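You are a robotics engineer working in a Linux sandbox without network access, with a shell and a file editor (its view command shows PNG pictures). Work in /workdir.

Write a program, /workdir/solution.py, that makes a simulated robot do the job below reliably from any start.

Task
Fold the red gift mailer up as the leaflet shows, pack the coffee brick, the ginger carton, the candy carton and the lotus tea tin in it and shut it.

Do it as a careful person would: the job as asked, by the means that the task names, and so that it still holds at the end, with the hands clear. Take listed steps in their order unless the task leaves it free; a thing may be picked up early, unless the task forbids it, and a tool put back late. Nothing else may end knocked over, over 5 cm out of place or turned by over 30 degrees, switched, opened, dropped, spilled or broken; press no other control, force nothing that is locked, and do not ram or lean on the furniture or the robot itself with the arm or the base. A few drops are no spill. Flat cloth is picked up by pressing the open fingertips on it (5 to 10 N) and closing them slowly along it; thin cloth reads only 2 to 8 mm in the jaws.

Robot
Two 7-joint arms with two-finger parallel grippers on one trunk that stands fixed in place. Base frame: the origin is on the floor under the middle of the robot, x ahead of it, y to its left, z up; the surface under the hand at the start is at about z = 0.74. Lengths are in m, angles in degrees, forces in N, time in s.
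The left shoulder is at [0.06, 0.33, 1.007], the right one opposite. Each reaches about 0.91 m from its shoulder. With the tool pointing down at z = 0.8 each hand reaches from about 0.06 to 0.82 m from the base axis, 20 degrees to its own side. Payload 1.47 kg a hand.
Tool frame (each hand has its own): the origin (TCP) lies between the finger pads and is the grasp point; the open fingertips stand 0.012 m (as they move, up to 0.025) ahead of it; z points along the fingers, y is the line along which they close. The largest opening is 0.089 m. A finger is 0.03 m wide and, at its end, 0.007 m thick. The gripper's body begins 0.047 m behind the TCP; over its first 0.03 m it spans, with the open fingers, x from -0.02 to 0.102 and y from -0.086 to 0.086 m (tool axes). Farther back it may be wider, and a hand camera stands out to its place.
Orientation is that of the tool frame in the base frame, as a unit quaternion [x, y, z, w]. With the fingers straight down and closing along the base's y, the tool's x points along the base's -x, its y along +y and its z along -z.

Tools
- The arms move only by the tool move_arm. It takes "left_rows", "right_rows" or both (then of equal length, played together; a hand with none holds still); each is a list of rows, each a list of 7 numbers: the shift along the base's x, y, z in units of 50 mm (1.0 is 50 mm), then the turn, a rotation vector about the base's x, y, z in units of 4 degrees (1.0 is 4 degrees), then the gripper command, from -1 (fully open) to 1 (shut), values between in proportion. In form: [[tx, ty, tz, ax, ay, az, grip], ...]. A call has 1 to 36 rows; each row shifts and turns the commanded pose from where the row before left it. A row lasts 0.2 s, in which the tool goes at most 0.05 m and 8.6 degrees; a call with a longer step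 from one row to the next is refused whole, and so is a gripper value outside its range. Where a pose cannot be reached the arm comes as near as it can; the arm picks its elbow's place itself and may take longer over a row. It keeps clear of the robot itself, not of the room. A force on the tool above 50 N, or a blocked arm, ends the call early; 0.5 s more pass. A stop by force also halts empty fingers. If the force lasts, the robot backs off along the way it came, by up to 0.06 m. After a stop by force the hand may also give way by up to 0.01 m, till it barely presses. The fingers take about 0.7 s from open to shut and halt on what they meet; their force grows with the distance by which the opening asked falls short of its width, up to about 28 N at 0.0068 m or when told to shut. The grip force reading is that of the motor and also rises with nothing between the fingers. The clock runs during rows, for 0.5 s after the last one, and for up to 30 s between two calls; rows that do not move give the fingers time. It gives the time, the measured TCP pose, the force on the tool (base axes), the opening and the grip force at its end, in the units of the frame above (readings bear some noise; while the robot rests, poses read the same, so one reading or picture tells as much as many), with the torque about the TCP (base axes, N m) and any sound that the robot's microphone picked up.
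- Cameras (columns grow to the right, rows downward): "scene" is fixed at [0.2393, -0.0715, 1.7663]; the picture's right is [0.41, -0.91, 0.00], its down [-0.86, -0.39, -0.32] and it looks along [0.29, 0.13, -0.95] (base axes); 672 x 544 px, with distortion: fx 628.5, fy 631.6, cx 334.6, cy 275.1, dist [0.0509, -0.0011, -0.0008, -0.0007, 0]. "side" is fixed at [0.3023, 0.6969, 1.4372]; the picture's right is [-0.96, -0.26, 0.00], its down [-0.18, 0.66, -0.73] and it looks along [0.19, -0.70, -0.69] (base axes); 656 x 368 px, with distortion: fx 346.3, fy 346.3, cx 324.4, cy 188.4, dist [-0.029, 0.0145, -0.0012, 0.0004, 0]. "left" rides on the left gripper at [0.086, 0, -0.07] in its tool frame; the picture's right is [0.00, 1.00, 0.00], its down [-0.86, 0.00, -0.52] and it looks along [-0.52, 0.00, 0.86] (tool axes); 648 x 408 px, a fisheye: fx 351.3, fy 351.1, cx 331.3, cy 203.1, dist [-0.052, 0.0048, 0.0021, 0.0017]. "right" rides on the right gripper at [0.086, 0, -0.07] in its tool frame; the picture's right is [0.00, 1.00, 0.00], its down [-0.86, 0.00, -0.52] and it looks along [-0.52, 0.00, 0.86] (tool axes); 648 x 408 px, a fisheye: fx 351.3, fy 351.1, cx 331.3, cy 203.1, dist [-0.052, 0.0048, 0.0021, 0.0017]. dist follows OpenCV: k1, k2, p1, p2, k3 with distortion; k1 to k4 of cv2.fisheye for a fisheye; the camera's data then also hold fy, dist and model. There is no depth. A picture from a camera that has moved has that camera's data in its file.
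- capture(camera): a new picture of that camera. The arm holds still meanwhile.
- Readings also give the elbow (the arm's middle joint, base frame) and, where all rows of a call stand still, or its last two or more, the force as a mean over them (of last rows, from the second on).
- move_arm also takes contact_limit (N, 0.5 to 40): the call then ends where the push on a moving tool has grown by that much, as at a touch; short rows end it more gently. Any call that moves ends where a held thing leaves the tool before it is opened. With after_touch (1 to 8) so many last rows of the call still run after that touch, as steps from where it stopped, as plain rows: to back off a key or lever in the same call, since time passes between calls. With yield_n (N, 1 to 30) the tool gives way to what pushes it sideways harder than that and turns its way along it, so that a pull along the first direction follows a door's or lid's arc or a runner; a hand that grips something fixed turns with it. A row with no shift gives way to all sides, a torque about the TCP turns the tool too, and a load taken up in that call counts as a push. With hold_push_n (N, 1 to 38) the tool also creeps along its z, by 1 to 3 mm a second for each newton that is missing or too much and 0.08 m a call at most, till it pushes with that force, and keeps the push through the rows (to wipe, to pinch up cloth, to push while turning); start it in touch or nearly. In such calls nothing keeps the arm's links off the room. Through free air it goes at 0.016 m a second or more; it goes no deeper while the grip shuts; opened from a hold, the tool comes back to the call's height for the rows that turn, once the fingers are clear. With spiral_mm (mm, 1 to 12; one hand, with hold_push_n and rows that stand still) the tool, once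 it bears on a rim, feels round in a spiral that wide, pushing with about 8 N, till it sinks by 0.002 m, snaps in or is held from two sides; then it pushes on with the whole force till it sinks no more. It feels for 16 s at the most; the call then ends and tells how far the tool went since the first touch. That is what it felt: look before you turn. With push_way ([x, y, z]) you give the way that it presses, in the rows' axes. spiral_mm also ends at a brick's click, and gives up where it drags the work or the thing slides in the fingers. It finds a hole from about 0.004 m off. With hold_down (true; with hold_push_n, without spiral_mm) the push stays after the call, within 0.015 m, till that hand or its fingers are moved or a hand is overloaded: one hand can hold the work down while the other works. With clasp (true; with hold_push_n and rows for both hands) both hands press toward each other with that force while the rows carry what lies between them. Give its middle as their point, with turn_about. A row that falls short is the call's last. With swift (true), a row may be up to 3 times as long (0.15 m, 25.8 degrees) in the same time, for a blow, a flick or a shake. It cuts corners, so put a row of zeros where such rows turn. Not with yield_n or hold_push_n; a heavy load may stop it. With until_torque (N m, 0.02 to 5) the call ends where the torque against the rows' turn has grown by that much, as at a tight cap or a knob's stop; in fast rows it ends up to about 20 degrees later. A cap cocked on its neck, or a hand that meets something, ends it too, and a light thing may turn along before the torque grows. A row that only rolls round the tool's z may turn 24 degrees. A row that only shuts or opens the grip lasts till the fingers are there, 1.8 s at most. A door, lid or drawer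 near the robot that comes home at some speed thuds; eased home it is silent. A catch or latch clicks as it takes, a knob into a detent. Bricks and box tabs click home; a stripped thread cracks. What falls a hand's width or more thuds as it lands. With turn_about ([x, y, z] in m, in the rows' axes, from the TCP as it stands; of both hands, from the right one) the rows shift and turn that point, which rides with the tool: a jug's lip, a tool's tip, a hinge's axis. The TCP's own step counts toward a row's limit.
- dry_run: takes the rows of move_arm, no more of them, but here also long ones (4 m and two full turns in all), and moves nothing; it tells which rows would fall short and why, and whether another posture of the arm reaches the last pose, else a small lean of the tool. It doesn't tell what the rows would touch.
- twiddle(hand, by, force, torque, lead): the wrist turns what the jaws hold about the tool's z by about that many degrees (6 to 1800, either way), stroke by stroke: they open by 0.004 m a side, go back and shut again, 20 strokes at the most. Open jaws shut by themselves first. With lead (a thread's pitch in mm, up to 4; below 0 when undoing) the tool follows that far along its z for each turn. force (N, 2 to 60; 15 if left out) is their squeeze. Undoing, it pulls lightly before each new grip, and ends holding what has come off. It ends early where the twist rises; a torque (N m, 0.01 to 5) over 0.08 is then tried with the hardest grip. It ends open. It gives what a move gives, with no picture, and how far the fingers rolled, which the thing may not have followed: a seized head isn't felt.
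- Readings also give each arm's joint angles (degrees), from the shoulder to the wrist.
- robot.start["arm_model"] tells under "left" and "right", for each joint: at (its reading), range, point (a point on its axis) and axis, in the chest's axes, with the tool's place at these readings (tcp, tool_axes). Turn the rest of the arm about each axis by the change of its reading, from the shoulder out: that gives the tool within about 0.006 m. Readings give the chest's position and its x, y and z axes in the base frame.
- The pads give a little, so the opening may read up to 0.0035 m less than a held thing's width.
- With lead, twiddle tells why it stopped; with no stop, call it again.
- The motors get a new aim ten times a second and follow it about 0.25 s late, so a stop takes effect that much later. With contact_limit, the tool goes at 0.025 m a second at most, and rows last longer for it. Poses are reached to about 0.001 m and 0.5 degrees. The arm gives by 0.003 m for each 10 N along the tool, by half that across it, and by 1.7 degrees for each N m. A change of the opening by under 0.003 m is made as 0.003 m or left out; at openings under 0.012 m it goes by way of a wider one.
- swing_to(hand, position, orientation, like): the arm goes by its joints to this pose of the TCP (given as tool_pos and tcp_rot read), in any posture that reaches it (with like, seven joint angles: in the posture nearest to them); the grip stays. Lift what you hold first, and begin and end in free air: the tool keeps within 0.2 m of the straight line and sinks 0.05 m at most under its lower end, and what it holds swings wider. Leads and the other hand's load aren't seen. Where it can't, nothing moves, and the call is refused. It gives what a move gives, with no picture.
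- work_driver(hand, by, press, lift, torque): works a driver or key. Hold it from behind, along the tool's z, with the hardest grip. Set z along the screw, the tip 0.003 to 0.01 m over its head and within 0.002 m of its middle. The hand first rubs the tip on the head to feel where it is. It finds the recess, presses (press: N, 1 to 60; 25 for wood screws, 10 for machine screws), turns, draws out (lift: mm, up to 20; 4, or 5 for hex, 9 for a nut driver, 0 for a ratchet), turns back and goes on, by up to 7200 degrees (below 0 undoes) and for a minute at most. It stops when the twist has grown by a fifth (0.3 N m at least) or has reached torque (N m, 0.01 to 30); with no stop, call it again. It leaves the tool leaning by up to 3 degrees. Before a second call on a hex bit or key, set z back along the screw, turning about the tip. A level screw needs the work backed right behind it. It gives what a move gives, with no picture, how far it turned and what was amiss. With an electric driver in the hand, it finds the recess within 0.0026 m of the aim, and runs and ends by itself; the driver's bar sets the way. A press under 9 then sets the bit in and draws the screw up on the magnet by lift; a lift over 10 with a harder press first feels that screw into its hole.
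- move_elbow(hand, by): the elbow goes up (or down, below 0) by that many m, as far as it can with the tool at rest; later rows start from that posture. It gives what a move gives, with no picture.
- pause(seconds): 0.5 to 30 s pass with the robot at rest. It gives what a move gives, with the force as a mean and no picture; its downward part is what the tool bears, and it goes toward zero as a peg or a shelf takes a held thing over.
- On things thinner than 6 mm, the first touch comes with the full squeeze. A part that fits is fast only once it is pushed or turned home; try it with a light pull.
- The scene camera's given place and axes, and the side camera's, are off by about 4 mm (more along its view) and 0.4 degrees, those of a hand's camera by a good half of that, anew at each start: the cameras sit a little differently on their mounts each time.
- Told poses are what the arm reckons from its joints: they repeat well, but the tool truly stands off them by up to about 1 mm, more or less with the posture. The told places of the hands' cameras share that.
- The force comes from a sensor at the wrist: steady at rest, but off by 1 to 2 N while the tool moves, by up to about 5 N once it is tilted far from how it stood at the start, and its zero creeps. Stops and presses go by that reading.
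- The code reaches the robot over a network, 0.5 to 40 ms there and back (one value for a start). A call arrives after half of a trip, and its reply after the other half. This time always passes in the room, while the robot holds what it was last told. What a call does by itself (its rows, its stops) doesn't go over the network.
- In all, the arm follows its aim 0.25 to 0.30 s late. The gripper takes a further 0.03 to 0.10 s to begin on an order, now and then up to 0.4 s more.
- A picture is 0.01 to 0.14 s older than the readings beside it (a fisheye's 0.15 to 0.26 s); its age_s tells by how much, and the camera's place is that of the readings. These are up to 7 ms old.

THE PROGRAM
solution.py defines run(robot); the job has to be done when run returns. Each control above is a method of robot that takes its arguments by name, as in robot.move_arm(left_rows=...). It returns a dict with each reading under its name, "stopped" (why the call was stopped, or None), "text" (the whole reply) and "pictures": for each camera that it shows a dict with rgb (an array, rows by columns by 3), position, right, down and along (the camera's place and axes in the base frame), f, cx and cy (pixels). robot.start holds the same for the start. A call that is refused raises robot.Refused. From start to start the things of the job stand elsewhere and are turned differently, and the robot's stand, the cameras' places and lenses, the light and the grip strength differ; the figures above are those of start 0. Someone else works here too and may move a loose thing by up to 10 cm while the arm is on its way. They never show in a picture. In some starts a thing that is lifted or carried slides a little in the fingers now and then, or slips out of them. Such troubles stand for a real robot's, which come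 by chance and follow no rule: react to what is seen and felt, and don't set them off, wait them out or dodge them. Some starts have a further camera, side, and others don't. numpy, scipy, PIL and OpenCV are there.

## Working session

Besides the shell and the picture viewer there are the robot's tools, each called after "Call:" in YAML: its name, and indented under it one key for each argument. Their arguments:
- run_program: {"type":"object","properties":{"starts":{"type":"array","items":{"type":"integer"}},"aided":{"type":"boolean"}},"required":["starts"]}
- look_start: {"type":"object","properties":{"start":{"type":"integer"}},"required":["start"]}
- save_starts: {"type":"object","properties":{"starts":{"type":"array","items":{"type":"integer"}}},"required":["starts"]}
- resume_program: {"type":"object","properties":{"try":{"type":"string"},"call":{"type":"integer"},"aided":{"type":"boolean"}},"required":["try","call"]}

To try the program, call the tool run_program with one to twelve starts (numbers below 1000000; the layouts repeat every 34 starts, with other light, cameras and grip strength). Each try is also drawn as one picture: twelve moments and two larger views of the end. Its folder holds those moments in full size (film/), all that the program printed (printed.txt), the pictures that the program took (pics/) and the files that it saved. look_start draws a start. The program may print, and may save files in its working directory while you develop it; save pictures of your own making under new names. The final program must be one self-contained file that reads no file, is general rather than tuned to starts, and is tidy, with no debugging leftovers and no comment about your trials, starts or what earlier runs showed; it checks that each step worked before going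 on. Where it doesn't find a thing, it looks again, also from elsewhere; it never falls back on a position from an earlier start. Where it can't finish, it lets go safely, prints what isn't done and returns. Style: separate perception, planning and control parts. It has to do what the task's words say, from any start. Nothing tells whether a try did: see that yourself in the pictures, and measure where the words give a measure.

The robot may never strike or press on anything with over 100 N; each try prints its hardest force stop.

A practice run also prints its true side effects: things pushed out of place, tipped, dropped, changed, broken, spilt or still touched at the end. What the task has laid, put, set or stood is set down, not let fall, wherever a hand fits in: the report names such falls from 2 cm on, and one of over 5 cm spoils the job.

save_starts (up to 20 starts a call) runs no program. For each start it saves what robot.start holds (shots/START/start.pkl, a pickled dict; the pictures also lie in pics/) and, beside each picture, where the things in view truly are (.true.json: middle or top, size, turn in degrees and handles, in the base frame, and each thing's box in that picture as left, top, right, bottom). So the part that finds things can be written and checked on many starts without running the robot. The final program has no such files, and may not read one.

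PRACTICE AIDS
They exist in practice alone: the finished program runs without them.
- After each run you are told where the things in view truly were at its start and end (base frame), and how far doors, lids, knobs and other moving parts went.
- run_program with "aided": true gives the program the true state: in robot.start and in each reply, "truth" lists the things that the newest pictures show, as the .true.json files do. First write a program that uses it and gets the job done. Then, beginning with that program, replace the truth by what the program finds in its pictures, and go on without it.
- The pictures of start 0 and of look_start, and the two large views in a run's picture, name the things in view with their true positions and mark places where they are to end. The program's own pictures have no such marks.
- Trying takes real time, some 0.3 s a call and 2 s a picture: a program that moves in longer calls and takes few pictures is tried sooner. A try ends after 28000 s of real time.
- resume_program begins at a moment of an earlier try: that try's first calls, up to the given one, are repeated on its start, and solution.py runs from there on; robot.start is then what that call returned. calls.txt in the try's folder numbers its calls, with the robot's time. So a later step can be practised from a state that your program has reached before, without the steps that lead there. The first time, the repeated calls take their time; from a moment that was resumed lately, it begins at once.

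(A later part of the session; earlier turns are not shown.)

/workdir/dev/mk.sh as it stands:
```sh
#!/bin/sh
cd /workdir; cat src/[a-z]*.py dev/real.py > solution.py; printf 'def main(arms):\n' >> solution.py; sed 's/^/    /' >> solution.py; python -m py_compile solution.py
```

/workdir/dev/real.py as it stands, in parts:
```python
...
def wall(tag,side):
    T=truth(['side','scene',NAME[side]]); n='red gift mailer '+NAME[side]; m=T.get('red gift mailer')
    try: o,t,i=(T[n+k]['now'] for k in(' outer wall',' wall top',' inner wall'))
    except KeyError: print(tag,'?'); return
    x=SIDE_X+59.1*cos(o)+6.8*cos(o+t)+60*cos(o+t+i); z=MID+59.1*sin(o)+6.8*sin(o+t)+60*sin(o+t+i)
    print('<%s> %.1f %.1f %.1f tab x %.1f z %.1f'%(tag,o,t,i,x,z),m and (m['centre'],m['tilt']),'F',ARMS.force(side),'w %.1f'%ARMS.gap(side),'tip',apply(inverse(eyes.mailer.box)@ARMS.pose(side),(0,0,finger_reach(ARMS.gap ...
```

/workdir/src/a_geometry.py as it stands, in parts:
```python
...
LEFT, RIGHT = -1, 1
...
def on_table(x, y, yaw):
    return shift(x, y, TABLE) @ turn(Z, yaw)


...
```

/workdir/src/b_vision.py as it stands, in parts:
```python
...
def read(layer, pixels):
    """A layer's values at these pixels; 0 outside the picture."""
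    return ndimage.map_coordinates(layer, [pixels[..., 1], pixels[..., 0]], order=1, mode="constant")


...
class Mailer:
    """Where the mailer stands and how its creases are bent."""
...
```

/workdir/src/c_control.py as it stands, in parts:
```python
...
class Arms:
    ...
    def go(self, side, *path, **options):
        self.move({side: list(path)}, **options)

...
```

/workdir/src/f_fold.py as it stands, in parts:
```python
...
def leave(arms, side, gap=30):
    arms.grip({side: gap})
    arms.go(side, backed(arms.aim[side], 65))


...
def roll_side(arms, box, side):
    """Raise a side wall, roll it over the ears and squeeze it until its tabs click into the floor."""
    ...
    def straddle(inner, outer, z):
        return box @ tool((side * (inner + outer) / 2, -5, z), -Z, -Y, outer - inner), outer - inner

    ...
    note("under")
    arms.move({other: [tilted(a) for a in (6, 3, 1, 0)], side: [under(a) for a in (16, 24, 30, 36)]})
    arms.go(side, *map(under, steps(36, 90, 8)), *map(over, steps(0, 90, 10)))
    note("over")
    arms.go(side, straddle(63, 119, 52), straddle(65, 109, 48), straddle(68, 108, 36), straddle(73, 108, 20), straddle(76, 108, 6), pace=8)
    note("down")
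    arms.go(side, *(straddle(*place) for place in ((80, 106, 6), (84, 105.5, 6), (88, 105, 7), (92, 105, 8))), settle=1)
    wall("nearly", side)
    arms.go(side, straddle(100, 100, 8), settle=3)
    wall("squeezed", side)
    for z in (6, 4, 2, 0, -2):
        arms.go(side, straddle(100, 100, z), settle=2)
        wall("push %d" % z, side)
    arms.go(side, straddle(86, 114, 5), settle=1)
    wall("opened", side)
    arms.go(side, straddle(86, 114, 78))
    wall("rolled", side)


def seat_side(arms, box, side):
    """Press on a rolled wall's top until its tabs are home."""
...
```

```bash
cd /workdir; grep -hE '^<|heard|TROU' $(ls -d runs/* | tail -1)/log.txt
```

```text
<nearly> 89.4 71.8 101.9 tab x 90.3 z 3.1 ([0.491, 0.003, 0.744], 1) F [ 0.2 -1.1 -0.7] w 15.7 tip [-98.2  -4.9   7.3] clicks 0
<squeezed> 89.9 72.4 107.7 tab x 96.9 z 2.5 ([0.491, 0.003, 0.743], 1) F [-0.   0.7 -1.7] w 9.1 tip [-100.7   -4.6    6.5] clicks 0
<push 6> 89.9 72.7 107.4 tab x 96.9 z 2.5 ([0.491, 0.002, 0.742], 0) F [ 0.3  2.1 -1.1] w 9.1 tip [-100.1   -5.3    5.3] clicks 0
<push 4> 89.9 73.0 107.1 tab x 96.9 z 2.4 ([0.491, 0.002, 0.742], 0) F [ 0.   2.4 -0.6] w 9.1 tip [-100.2   -5.     3.3] clicks 0
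<push 2> 89.9 73.1 107.1 tab x 97.0 z 2.4 ([0.491, 0.002, 0.741], 0) F [-0.9  3.6  1.8] w 9.1 tip [-99.9  -4.7   3.1] clicks 0
<push 0> 89.9 73.1 107.1 tab x 97.0 z 2.4 ([0.491, 0.002, 0.742], 0) F [-1.9  3.9  5.7] w 9.1 tip [-99.8  -4.7   3.1] clicks 0
<push -2> 89.9 73.1 107.0 tab x 96.9 z 2.4 ([0.491, 0.002, 0.742], 0) F [-3.1  5.3  9.9] w 9.1 tip [-99.8  -4.7   3.1] clicks 0
<opened> 89.8 69.5 109.1 tab x 95.5 z 2.9 ([0.491, 0.003, 0.742], 0) F [ 0.2  0.  -0.4] w 27.5 tip [-99.2  -4.8   5.5] clicks 0
<rolled> 89.8 69.5 109.1 tab x 95.5 z 2.9 ([0.491, 0.003, 0.742], 0) F [ 0.1 -0.1 -0.4] w 27.5 tip [-99.9  -5.   78.3] clicks 0
<seated> 89.8 69.6 108.8 tab x 95.3 z 2.9 ([0.49, 0.003, 0.742], 0) F [0.5 0.3 0. ] w 0.0 tip [-99.1  -4.7  78.2] clicks 0
```

```bash
cd /workdir; python - <<'EOF'
s=open('src/f_fold.py').read()
a=s.index('    arms.go(side, straddle(100, 100, 8), settle=3)'); b=s.index('    arms.go(side, straddle(86, 114, 78))')
s=s[:a]+'''    for place in ((94, 107, 10), (96, 109, 10), (98, 111, 10), (98, 111, 8), (98, 111, 6), (98, 111, 4)):
        arms.go(side, straddle(*place), settle=2)
        wall(str(place), side)
    arms.go(side, straddle(86, 114, 5), settle=1)
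    wall("opened", side)
'''+s[b:]
open('src/f_fold.py','w').write(s)
EOF
sh dev/mk.sh <<'EOF'
box=on_table(491.2,2.6,-90.3); eyes.mailer=Mailer(box)
roll_side(arms,box,LEFT); seat_side(arms,box,LEFT); wall('seated',LEFT); leave(arms,RIGHT)
EOF
```

```text
(no output)
```

Call:
resume_program:
  try: "061_start54"
  call: 263
  aided: true

```text
start 54: the program ran to its end; ended at 371 s after 57 calls; force stops 0; side effects: none; picture: runs/063_start54/film.png
truly, at the start (base frame, m): red gift mailer middle [0.536, 0.018, 0.741], turned -114.0 degrees; coffee brick middle [0.492, 0.373, 0.753], turned -122.0 degrees; red gift mailer inside top [0.54, 0.016, 0.743], turned -114.0 degrees; ginger carton middle [0.718, 0.335, 0.752], turned 178.0 degrees; candy carton middle [0.541, -0.317, 0.751], turned -49.0 degrees; lotus tea tin middle [0.709, -0.232, 0.753], turned 146.0 degrees; red gift mailer right wall top middle [0.469, -0.134, 0.741], turned to 0.0 degrees (shut 90.0, open 0.0); red gift mailer right outer wall middle [0.482, -0.104, 0.741], turned to -0.0 degrees (shut 90.0, open 0.0); red gift mailer right inner wall middle [0.456, -0.163, 0.741], turned to 0.0 degrees (shut 90.0, open 0.0); red gift mailer left front ear middle [0.507, 0.17, 0.741], turned to -0.0 degrees (shut 90.0, open 0.0); red gift mailer right front ear middle [0.404, -0.062, 0.741], turned to -0.0 degrees (shut 90.0, open 0.0); red gift mailer front wall middle [0.454, 0.054, 0.741], turned to 0.0 degrees (shut 90.0, open 0.0); red gift mailer right back ear middle [0.566, -0.134, 0.741], turned to 0.0 degrees (shut 90.0, open 0.0); red gift mailer left outer wall middle [0.59, 0.139, 0.741], turned to -0.0 degrees (shut 90.0, open 0.0); red gift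 mailer left wall top middle [0.604, 0.169, 0.741], turned to 0.0 degrees (shut 90.0, open 0.0); red gift mailer left inner wall middle [0.617, 0.199, 0.741], turned to 0.0 degrees (shut 90.0, open 0.0)
truly, at the end (base frame, m): red gift mailer middle [0.491, 0.003, 0.741], turned -90.0 degrees; coffee brick middle [0.49, 0.417, 0.753], turned -90.0 degrees; red gift mailer inside top [0.495, 0.003, 0.743], turned -90.0 degrees; ginger carton middle [0.718, 0.335, 0.752], turned 178.0 degrees; candy carton middle [0.575, -0.314, 0.751], turned -90.0 degrees; lotus tea tin middle [0.689, -0.305, 0.753], turned 27.0 degrees; red gift mailer left wall top middle [0.491, 0.103, 0.8], turned to 92.7 degrees (shut 90.0, open 0.0); red gift mailer right wall top middle [0.491, -0.097, 0.8], turned to 92.4 degrees (shut 90.0, open 0.0); red gift mailer left inner wall middle [0.491, 0.099, 0.771], turned to 86.6 degrees (shut 90.0, open 0.0); red gift mailer left outer wall middle [0.491, 0.106, 0.771], turned to 89.5 degrees (shut 90.0, open 0.0); red gift mailer left front ear middle [0.457, 0.103, 0.77], turned to 89.5 degrees (shut 90.0, open 0.0); red gift mailer right lid wing middle [0.564, -0.111, 0.86], turned to 1.0 degrees (shut 90.0, open 0.0); red gift mailer left lid wing middle [0.564, 0.117, 0.859], turned to 0.1 degrees (shut 90.0, open 0.0); red gift mailer right outer wall middle [0.491, -0.101, 0.771], turned to 89.5 degrees (shut 90.0, open 0.0); red gift mailer right inner wall middle [0.491, -0.094, 0.771], turned to 86.9 degrees (shut 90.0, open 0.0); red gift mailer right front ear middle [0.457, -0.097, 0.77], turned to 89.5 degrees (shut 90.0, open 0.0)
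truly, parts that move: red gift mailer right wall top turns from 90 (shut) to 0 (open) degrees: 0 at the start, 0 to 93.8 on the way, 92.4 at the end; red gift mailer right outer wall turns from 90 (shut) to 0 (open) degrees: -0 at the start, -0 to 90.4 on the way, 89.5 at the end; red gift mailer right inner wall turns from 90 (shut) to 0 (open) degrees: 0 at the start, 0 to 86.9 on the way, 86.9 at the end; red gift mailer left front ear turns from 90 (shut) to 0 (open) degrees: -0 at the start, -0 to 90.1 on the way, 89.5 at the end; red gift mailer right front ear turns from 90 (shut) to 0 (open) degrees: -0 at the start, -0 to 90 on the way, 89.5 at the end; red gift mailer front wall turns from 90 (shut) to 0 (open) degrees: 0 at the start, 0 to 87.5 on the way, 87.5 at the end; red gift mailer right back ear turns from 90 (shut) to 0 (open) degrees: 0 at the start, 0 to 90 on the way, 89.5 at the end; red gift mailer left outer wall turns from 90 (shut) to 0 (open) degrees: -0 at the start, -0 to 90.5 on the way, 89.5 at the end
```

```bash
cd /workdir; grep -hE '^<|heard|TROU' $(ls -d runs/* | tail -1)/log.txt
```

```text
<nearly> 89.4 72.2 101.0 tab x 89.7 z 3.1 ([0.491, 0.004, 0.744], 1) F [-0.1 -0.7 -1. ] w 16.3 tip [-98.   -4.5   7.6] clicks 0
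<(94, 107, 10)> 89.7 77.1 102.0 tab x 95.7 z 2.0 ([0.491, 0.003, 0.742], 0) F [ 0.2 -0.  -0.3] w 12.5 tip [-100.5   -4.8   10.3] clicks 0
<(96, 109, 10)> 89.7 78.4 101.5 tab x 96.5 z 1.9 ([0.491, 0.003, 0.742], 0) F [ 0.3 -1.1 -0.4] w 12.8 tip [-102.2   -5.5   10.1] clicks 0
<(98, 111, 10)> 89.7 79.1 101.2 tab x 96.9 z 1.8 ([0.491, 0.004, 0.742], 0) F [ 0.2 -2.6 -0. ] w 12.8 tip [-103.6   -5.8   10.2] clicks 0
KEYS [('heard', 'click, click')]
   >> 357.7 heard: click, click
<(98, 111, 8)> 89.7 80.2 100.2 tab x 97.0 z 1.6 ([0.491, 0.004, 0.742], 0) F [-0.  -2.7  1.3] w 12.8 tip [-103.2   -5.1    9.1] clicks 2
<(98, 111, 6)> 89.7 80.4 100.0 tab x 97.0 z 1.6 ([0.491, 0.003, 0.742], 0) F [ 0.5 -2.6  1.2] w 12.8 tip [-103.1   -5.3    6.8] clicks 2
<(98, 111, 4)> 89.7 80.5 99.8 tab x 96.9 z 1.6 ([0.491, 0.003, 0.742], 0) F [ 0.2 -2.7  1.4] w 12.8 tip [-103.1   -4.8    4.6] clicks 2
<opened> 89.6 80.6 98.7 tab x 95.9 z 1.6 ([0.491, 0.003, 0.742], 0) F [ 0.3  0.1 -0.2] w 28.0 tip [-100.3   -4.9    4.9] clicks 2
<rolled> 89.6 80.6 98.7 tab x 95.9 z 1.6 ([0.491, 0.003, 0.742], 0) F [ 0.3  0.3 -0.5] w 28.0 tip [-100.1   -5.3   77.4] clicks 2
<seated> 89.5 92.7 86.6 tab x 95.8 z 0.2 ([0.491, 0.003, 0.742], 0) F [ 0.3  0.2 -0.4] w 0.0 tip [-99.8  -5.5  77.1] clicks 2
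```

```bash
cd /workdir && ls && wc -l src/* dev/real.py && cat dev/mk.sh && cat src/a_geometry.py src/c_control.py
```

```text
__pycache__
dev
old
pics
runs
shots
solution.py
src
start0
view
  202 src/a_geometry.py
  463 src/b_vision.py
  161 src/c_control.py
  181 src/d_goods.py
  124 src/e_blank.py
  349 src/f_fold.py
   64 src/f_pack.py
  132 src/g_lid.py
   97 dev/real.py
 1773 total
#!/bin/sh
cd /workdir; cat src/[a-z]*.py dev/real.py > solution.py; printf 'def main(arms):\n' >> solution.py; sed 's/^/    /' >> solution.py; python -m py_compile solution.py
"""Fold the red gift mailer, pack the four goods in it and shut it.

Lengths are in mm and angles in degrees; poses are 4 x 4 matrices in the base frame.
"""
import cv2
import numpy as np
from scipy import ndimage
from scipy.spatial.transform import Rotation

# ======================================================================================
# Geometry
# ======================================================================================

X, Y, Z = np.eye(3)
TABLE = 740.0
LEFT, RIGHT = -1, 1
SIDES = (LEFT, RIGHT)
NAME = {LEFT: "left", RIGHT: "right"}


class Trouble(Exception):
    """A step did not work."""


class Slipped(Trouble):
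    """A thing left the fingers that carried it."""


def require(condition, complaint):
    if not condition:
        raise Trouble(complaint)


def sin(angle):
    return np.sin(np.radians(angle))


def cos(angle):
    return np.cos(np.radians(angle))


def wrap(angle, period=360.0):
    return (angle + period / 2) % period - period / 2


def unit(vector):
    vector = np.asarray(vector, float)
    return vector / np.linalg.norm(vector)


def shift(x=0.0, y=0.0, z=0.0):
    pose = np.eye(4)
    pose[:3, 3] = x, y, z
    return pose


def turn(axis, angle, through=(0, 0, 0)):
    pose = np.eye(4)
    pose[:3, :3] = cv2.Rodrigues(unit(axis) * np.radians(angle))[0]
    pose[:3, 3] = through - pose[:3, :3] @ through
    return pose


def inverse(pose):
    return np.linalg.inv(pose)


def apply(pose, points):
    return np.asarray(points, float) @ pose[:3, :3].T + pose[:3, 3]


def on_table(x, y, yaw):
    return shift(x, y, TABLE) @ turn(Z, yaw)


def yaw_of(pose):
    return np.degrees(np.arctan2(pose[1, 0], pose[0, 0]))


def rotation_between(start, end):
    return np.degrees(Rotation.from_matrix(end[:3, :3] @ start[:3, :3].T).as_rotvec())


def blend(start, end, share):
    pose = np.eye(4)
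    pose[:3, :3] = Rotation.from_rotvec(np.radians(rotation_between(start, end)) * share).as_matrix() @ start[:3, :3]
    pose[:3, 3] = start[:3, 3] + share * (end[:3, 3] - start[:3, 3])
    return pose


def apart(first, second):
    """How far two poses are apart, a degree counting as 3 mm."""
    return np.linalg.norm(first[:3, 3] - second[:3, 3]) + 3 * np.linalg.norm(rotation_between(first, second))


def steps(start, end, size):
    """Evenly spaced values after start up to end, at most size apart."""
    return np.linspace(start, end, int(np.ceil(abs(end - start) / size)) + 1)[1:]


# The mailer's frame lies on the table under the middle of its floor, with y toward the lid.
CARD = 2.7
MID = CARD / 2
WALL_Y, WALL_HEIGHT = 60.5, 59.1
EAR_X, EAR_LENGTH = 100.0, 56.5
SIDE_X, STRIP, INNER_HEIGHT = 103.3, 6.8, 57.3
LID_Y, TUCK_Y, WING_X = 119.6, 237.2, 91.8
CHAIN_END = SIDE_X + WALL_HEIGHT + STRIP + INNER_HEIGHT


def _panels():
    """Each panel's parent, a point on its crease, the crease's axis and its flat outline."""
    def band(x0, x1, y0, y1):
        return [(x0, y0), (x1, y0), (x1, y1), (x0, y1)]

    ear = [(100, 64), (154, 64), (156.5, 66), (156.5, 101), (131, 114.5), (100, 117)]
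    wing = [(91.8, 122), (103, 124), (118, 137), (132, 156), (142, 172), (142, 212), (91.8, 230)]
    tuck = [(87, TUCK_Y), (87, 269), (82, 283), (67, 289.5)]
    top = SIDE_X + WALL_HEIGHT
    inner = [(top + STRIP, -57.5), (CHAIN_END, -54.5), (CHAIN_END, 54.5), (top + STRIP, 57.5)]
    panels = {
        "floor": (None, None, None, band(-SIDE_X, SIDE_X, -WALL_Y, WALL_Y)),
        "front": ("floor", (0, -WALL_Y), -X, band(-EAR_X, EAR_X, -119, -WALL_Y)),
        "back": ("floor", (0, WALL_Y), X, band(-EAR_X, EAR_X, WALL_Y, LID_Y)),
        "lid": ("back", (0, LID_Y), X, band(-WING_X, WING_X, LID_Y, TUCK_Y)),
        "tuck": ("lid", (0, TUCK_Y), X, tuck + [(-x, y) for x, y in tuck[::-1]]),
    }
    for side in SIDES:
        for name, parent, x, outline in (
                ("outer", "floor", SIDE_X, band(SIDE_X, top, -61.5, 61.5)),
                ("strip", ("outer", side), top, band(top, top + STRIP, -57.5, 57.5)),
                ("inner", ("strip", side), top + STRIP, inner),
                ("front ear", "front", EAR_X, [(x, -y) for x, y in ear]),
                ("back ear", "back", EAR_X, ear),
                ("wing", "lid", WING_X, wing)):
            panels[name, side] = (parent, (side * x, 0), -side * Y, [(side * u, v) for u, v in outline])
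    return panels


PANELS = _panels()


def folded(panel, angles):
    """Where a panel of the flat blank goes when the creases stand at these angles."""
    parent, point, axis, _ = PANELS[panel]
    if parent is None:
        return np.eye(4)
    return folded(parent, angles) @ turn(axis, angles.get(panel, 0.0), np.array([*point, MID]))


def tipped(box, height, angle):
    """The mailer lifted by its front crease, with the floor sloping up toward the back by an angle."""
    return raised(box, height) @ turn(X, angle, np.array([0, -WALL_Y, MID]))


GOODS = {
    "coffee brick": (78.0, 48.0, 26.0),
    "ginger carton": (70.0, 44.0, 24.0),
    "candy carton": (74.0, 40.0, 22.0),
    "lotus tea tin": (50.0, 50.0, 26.0),
}

FULL_GAP = 88.8


def finger_reach(gap):
    """How far the fingertips stand ahead of the TCP at this opening."""
    return np.sqrt(55.0 ** 2 - (gap / 2 - 9) ** 2) - 29.65


def tool(point, along, camera, gap=0.0, offset=(0.0, 0.0)):
    """The tool pose whose fingers run along a direction, with the hand's camera toward another.

    The given point is where the fingertips' middle goes, or the spot at an offset from it.
    """
    z = unit(along)
    x = unit(np.asarray(camera, float) - z * np.dot(camera, z))
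    pose = shift(*point)
    pose[:3, :3] = np.stack([x, np.cross(z, x), z], axis=1)
    return pose @ shift(-offset[0], -offset[1], -finger_reach(gap))


def leaning(toward_x=0.0, toward_y=0.0):
    """The fingers' direction for a hand whose body leans by these angles."""
    return -(turn(X, -toward_y) @ turn(Y, toward_x))[:3, 2]


def bearing(pose, side):
    """Where a hand's camera points: 0 toward the robot, 90 toward the other hand, 180 ahead."""
    return wrap(np.degrees(np.arctan2(side * pose[1, 0], -pose[0, 0])) - 135) + 135


def moved_to(pose, point):
    return shift(*np.subtract(point, pose[:3, 3])) @ pose


def backed(pose, distance):
    return pose @ shift(z=-distance)


def raised(pose, height):
    return shift(z=height) @ pose


# ======================================================================================
# Control
# ======================================================================================

# Joint angles from which an arm stays clear of its limits; the camera's bearing is added to the last one.
ELBOW_UP = (-10, 5, 10, 112, 0, 72, -180)
ELBOW_OUT = (-70, 60, 95, 125, -50, 70, -130)
ELBOW_WIDE = (-60, 88, 95, 115, -60, 80, -125)
ELBOW_LOW = (-81, 90, 116, 124, -48, 81, -132)


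class Arms:
    """Moves the hands through tool poses and keeps track of what they were told."""

    def __init__(self, robot):
        self.robot = robot
        self.reading, self.clicks = robot.start, 0
        self.aim = {side: self.pose(side) for side in SIDES}
        self.asked = {side: self.gap(side) if self.gap(side) > 11 else 0.0 for side in SIDES}

    def pose(self, side):
        pose = shift(*np.multiply(self.reading[NAME[side] + "_tool_pos"], 1000))
        pose[:3, :3] = Rotation.from_quat(self.reading[NAME[side] + "_tcp_rot"]).as_matrix()
        return pose

    def gap(self, side):
        return 1000 * self.reading[NAME[side] + "_grip_width"]

    def force(self, side):
        steady = self.reading.get(NAME[side] + "_mean force")
        return np.array(self.reading[NAME[side] + "_wrist_force"] if steady is None else steady)

    def _row(self, side, move=(0, 0, 0), spin=(0, 0, 0)):
        grip = np.clip(1 - 2 * self.asked[side] / FULL_GAP, -1, 1)
        return [*(float(v) / 50 for v in move), *(float(v) / 4 for v in spin), float(grip)]

    def _play(self, rows, **options):
        self.reading = self.robot.move_arm(**{NAME[side] + "_rows": rows[side] for side in rows}, **options)
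        self.clicks += self.reading["text"].count("click")
        return self.reading["stopped"]

    def _rows(self, paths, pace, spin_pace, settle):
        """Rows for all hands, and for each row the number of the waypoint that it leads to."""
        rows, leads = {side: [] for side in paths}, []
        for index in range(max(map(len, paths.values()))):
            legs, count = {}, 1
            for side, path in paths.items():
                goal = path[min(index, len(path) - 1)]
                goal, self.asked[side] = goal if isinstance(goal, tuple) else (goal, self.asked[side])
                legs[side] = goal[:3, 3] - self.aim[side][:3, 3], rotation_between(self.aim[side], goal)
                count = max(count, np.linalg.norm(legs[side][0]) / pace, np.linalg.norm(legs[side][1]) / spin_pace)
                self.aim[side] = goal
            count = int(np.ceil(count - 1e-6))
            leads += [index] * count
            for side, (move, spin) in legs.items():
                rows[side] += [self._row(side, move / count, spin / count)] * count
        for side in rows:
            rows[side] += [self._row(side)] * settle
        return rows, leads + leads[-1:] * settle

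    def move(self, paths, pace=45.0, spin_pace=8.4, settle=0, carrying=False):
        """Play the hands' paths together; a waypoint is a pose or a (pose, opening) pair."""
        for attempt in range(3):
            rows, leads = self._rows(paths, pace, spin_pace, settle)
            for first in range(0, len(leads), 36):
                stopped = self._play({side: rows[side][first:first + 36] for side in rows})
                if stopped:
                    break
            else:
                goals = {side: [self.aim[side]] for side in paths}
                try:
                    return self._check_arrival(paths, settle)
                except Trouble:
                    if attempt:
                        raise
                    paths = goals
                    continue
            self.aim.update({side: self.pose(side) for side in paths})
            if "left the tool" not in stopped:
                raise Trouble("a move was stopped: " + stopped)
            if carrying:
                raise Slipped(stopped)
            paths = {side: self._rest_of(side, path) for side, path in paths.items()}
        raise Trouble("a move was stopped again and again")

    def _rest_of(self, side, path):
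        places = [(goal[0] if isinstance(goal, tuple) else goal)[:3, 3] for goal in path]
        return path[int(np.argmin(np.linalg.norm(places - self.aim[side][:3, 3], axis=1))):]

    def _check_arrival(self, sides, settled=False):
        """Make sure that the hands got there; a free hand at rest also shows where its aim truly lies."""
        for side in sides:
            pose = self.pose(side)
            miss = np.linalg.norm(pose[:3, 3] - self.aim[side][:3, 3])
            twist = np.linalg.norm(rotation_between(pose, self.aim[side]))
            if miss > 4 + 0.8 * np.linalg.norm(self.force(side)) or twist > 4:
                self.aim[side] = pose
                raise Trouble(f"the {NAME[side]} hand fell short of a pose by {miss:.0f} mm and {twist:.0f} degrees")
            if settled and np.linalg.norm(self.force(side)) < 2.5:
                self.aim[side] = blend(self.aim[side], pose, 0.5)

    def go(self, side, *path, **options):
        self.move({side: list(path)}, **options)

    def feel(self, side, goal, newtons):
        """Go straight toward a pose until the tool meets something; tells whether it did."""
        rows, _ = self._rows({side: [goal]}, 4.0, 8.4, 0)
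        stopped = self._play(rows, contact_limit=newtons)
        if stopped:
            self.aim[side] = self.pose(side)
        return bool(stopped)

    def grip(self, gaps):
        """Open or shut the fingers where the hands stand."""
        self.asked.update(gaps)
        self._play({side: [self._row(side)] * 2 for side in gaps})

    def holds(self, side, thickness=CARD):
        return -2 < self.gap(side) - thickness < 2.5

    def pinch(self, sides, what, thickness=CARD):
        """Shut the fingers on a part of the mailer and make sure that they have it."""
        self.grip(dict.fromkeys(sides, 0))
        require(all(self.holds(side, thickness) for side in sides), f"the fingers missed {what}")

    def press(self, side, newtons, rows=8):
        """Bear down with the fingertips, and keep doing so while the other hand works."""
        self._play({side: [self._row(side)] * rows}, hold_push_n=newtons, push_way=[0.0, 0.0, -1.0], hold_down=True)
        self.aim[side] = self.pose(side)

    def lift_off(self, side):
        """End a press by rising clear of it."""
        self._play({side: [self._row(side, move=25 * Z)] * 2 + [self._row(side)]})
        self.aim[side] = self.pose(side)

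    def swing(self, side, pose, posture=ELBOW_OUT):
        """Go to a pose through free air, into the posture nearest to the given one."""
        joints = (*posture[:6], posture[6] + bearing(pose, side))
        try:
            self.reading = self.robot.swing_to(
                hand=NAME[side], position=(pose[:3, 3] / 1000).tolist(),
                orientation=Rotation.from_matrix(pose[:3, :3]).as_quat().tolist(), like=[float(a) for a in joints])
        except self.robot.Refused:
            return self.go(side, pose)
        self.aim[side] = pose
        self._check_arrival([side])

    def stand(self, poses, posture=ELBOW_OUT):
        """Bring the hands to rest in free air, each in a good posture."""
        self.move({side: [pose] for side, pose in poses.items()})
        for side, pose in poses.items():
            self.swing(side, pose, posture)

    def relax(self, side):
        """Take the strain out of an arm that bears on something."""
        self.go(side, shift(*(self.pose(side) - self.aim[side])[:3, 3]) @ self.aim[side], settle=1)

    def wait(self, seconds):
        self.reading = self.robot.pause(seconds=seconds)
```

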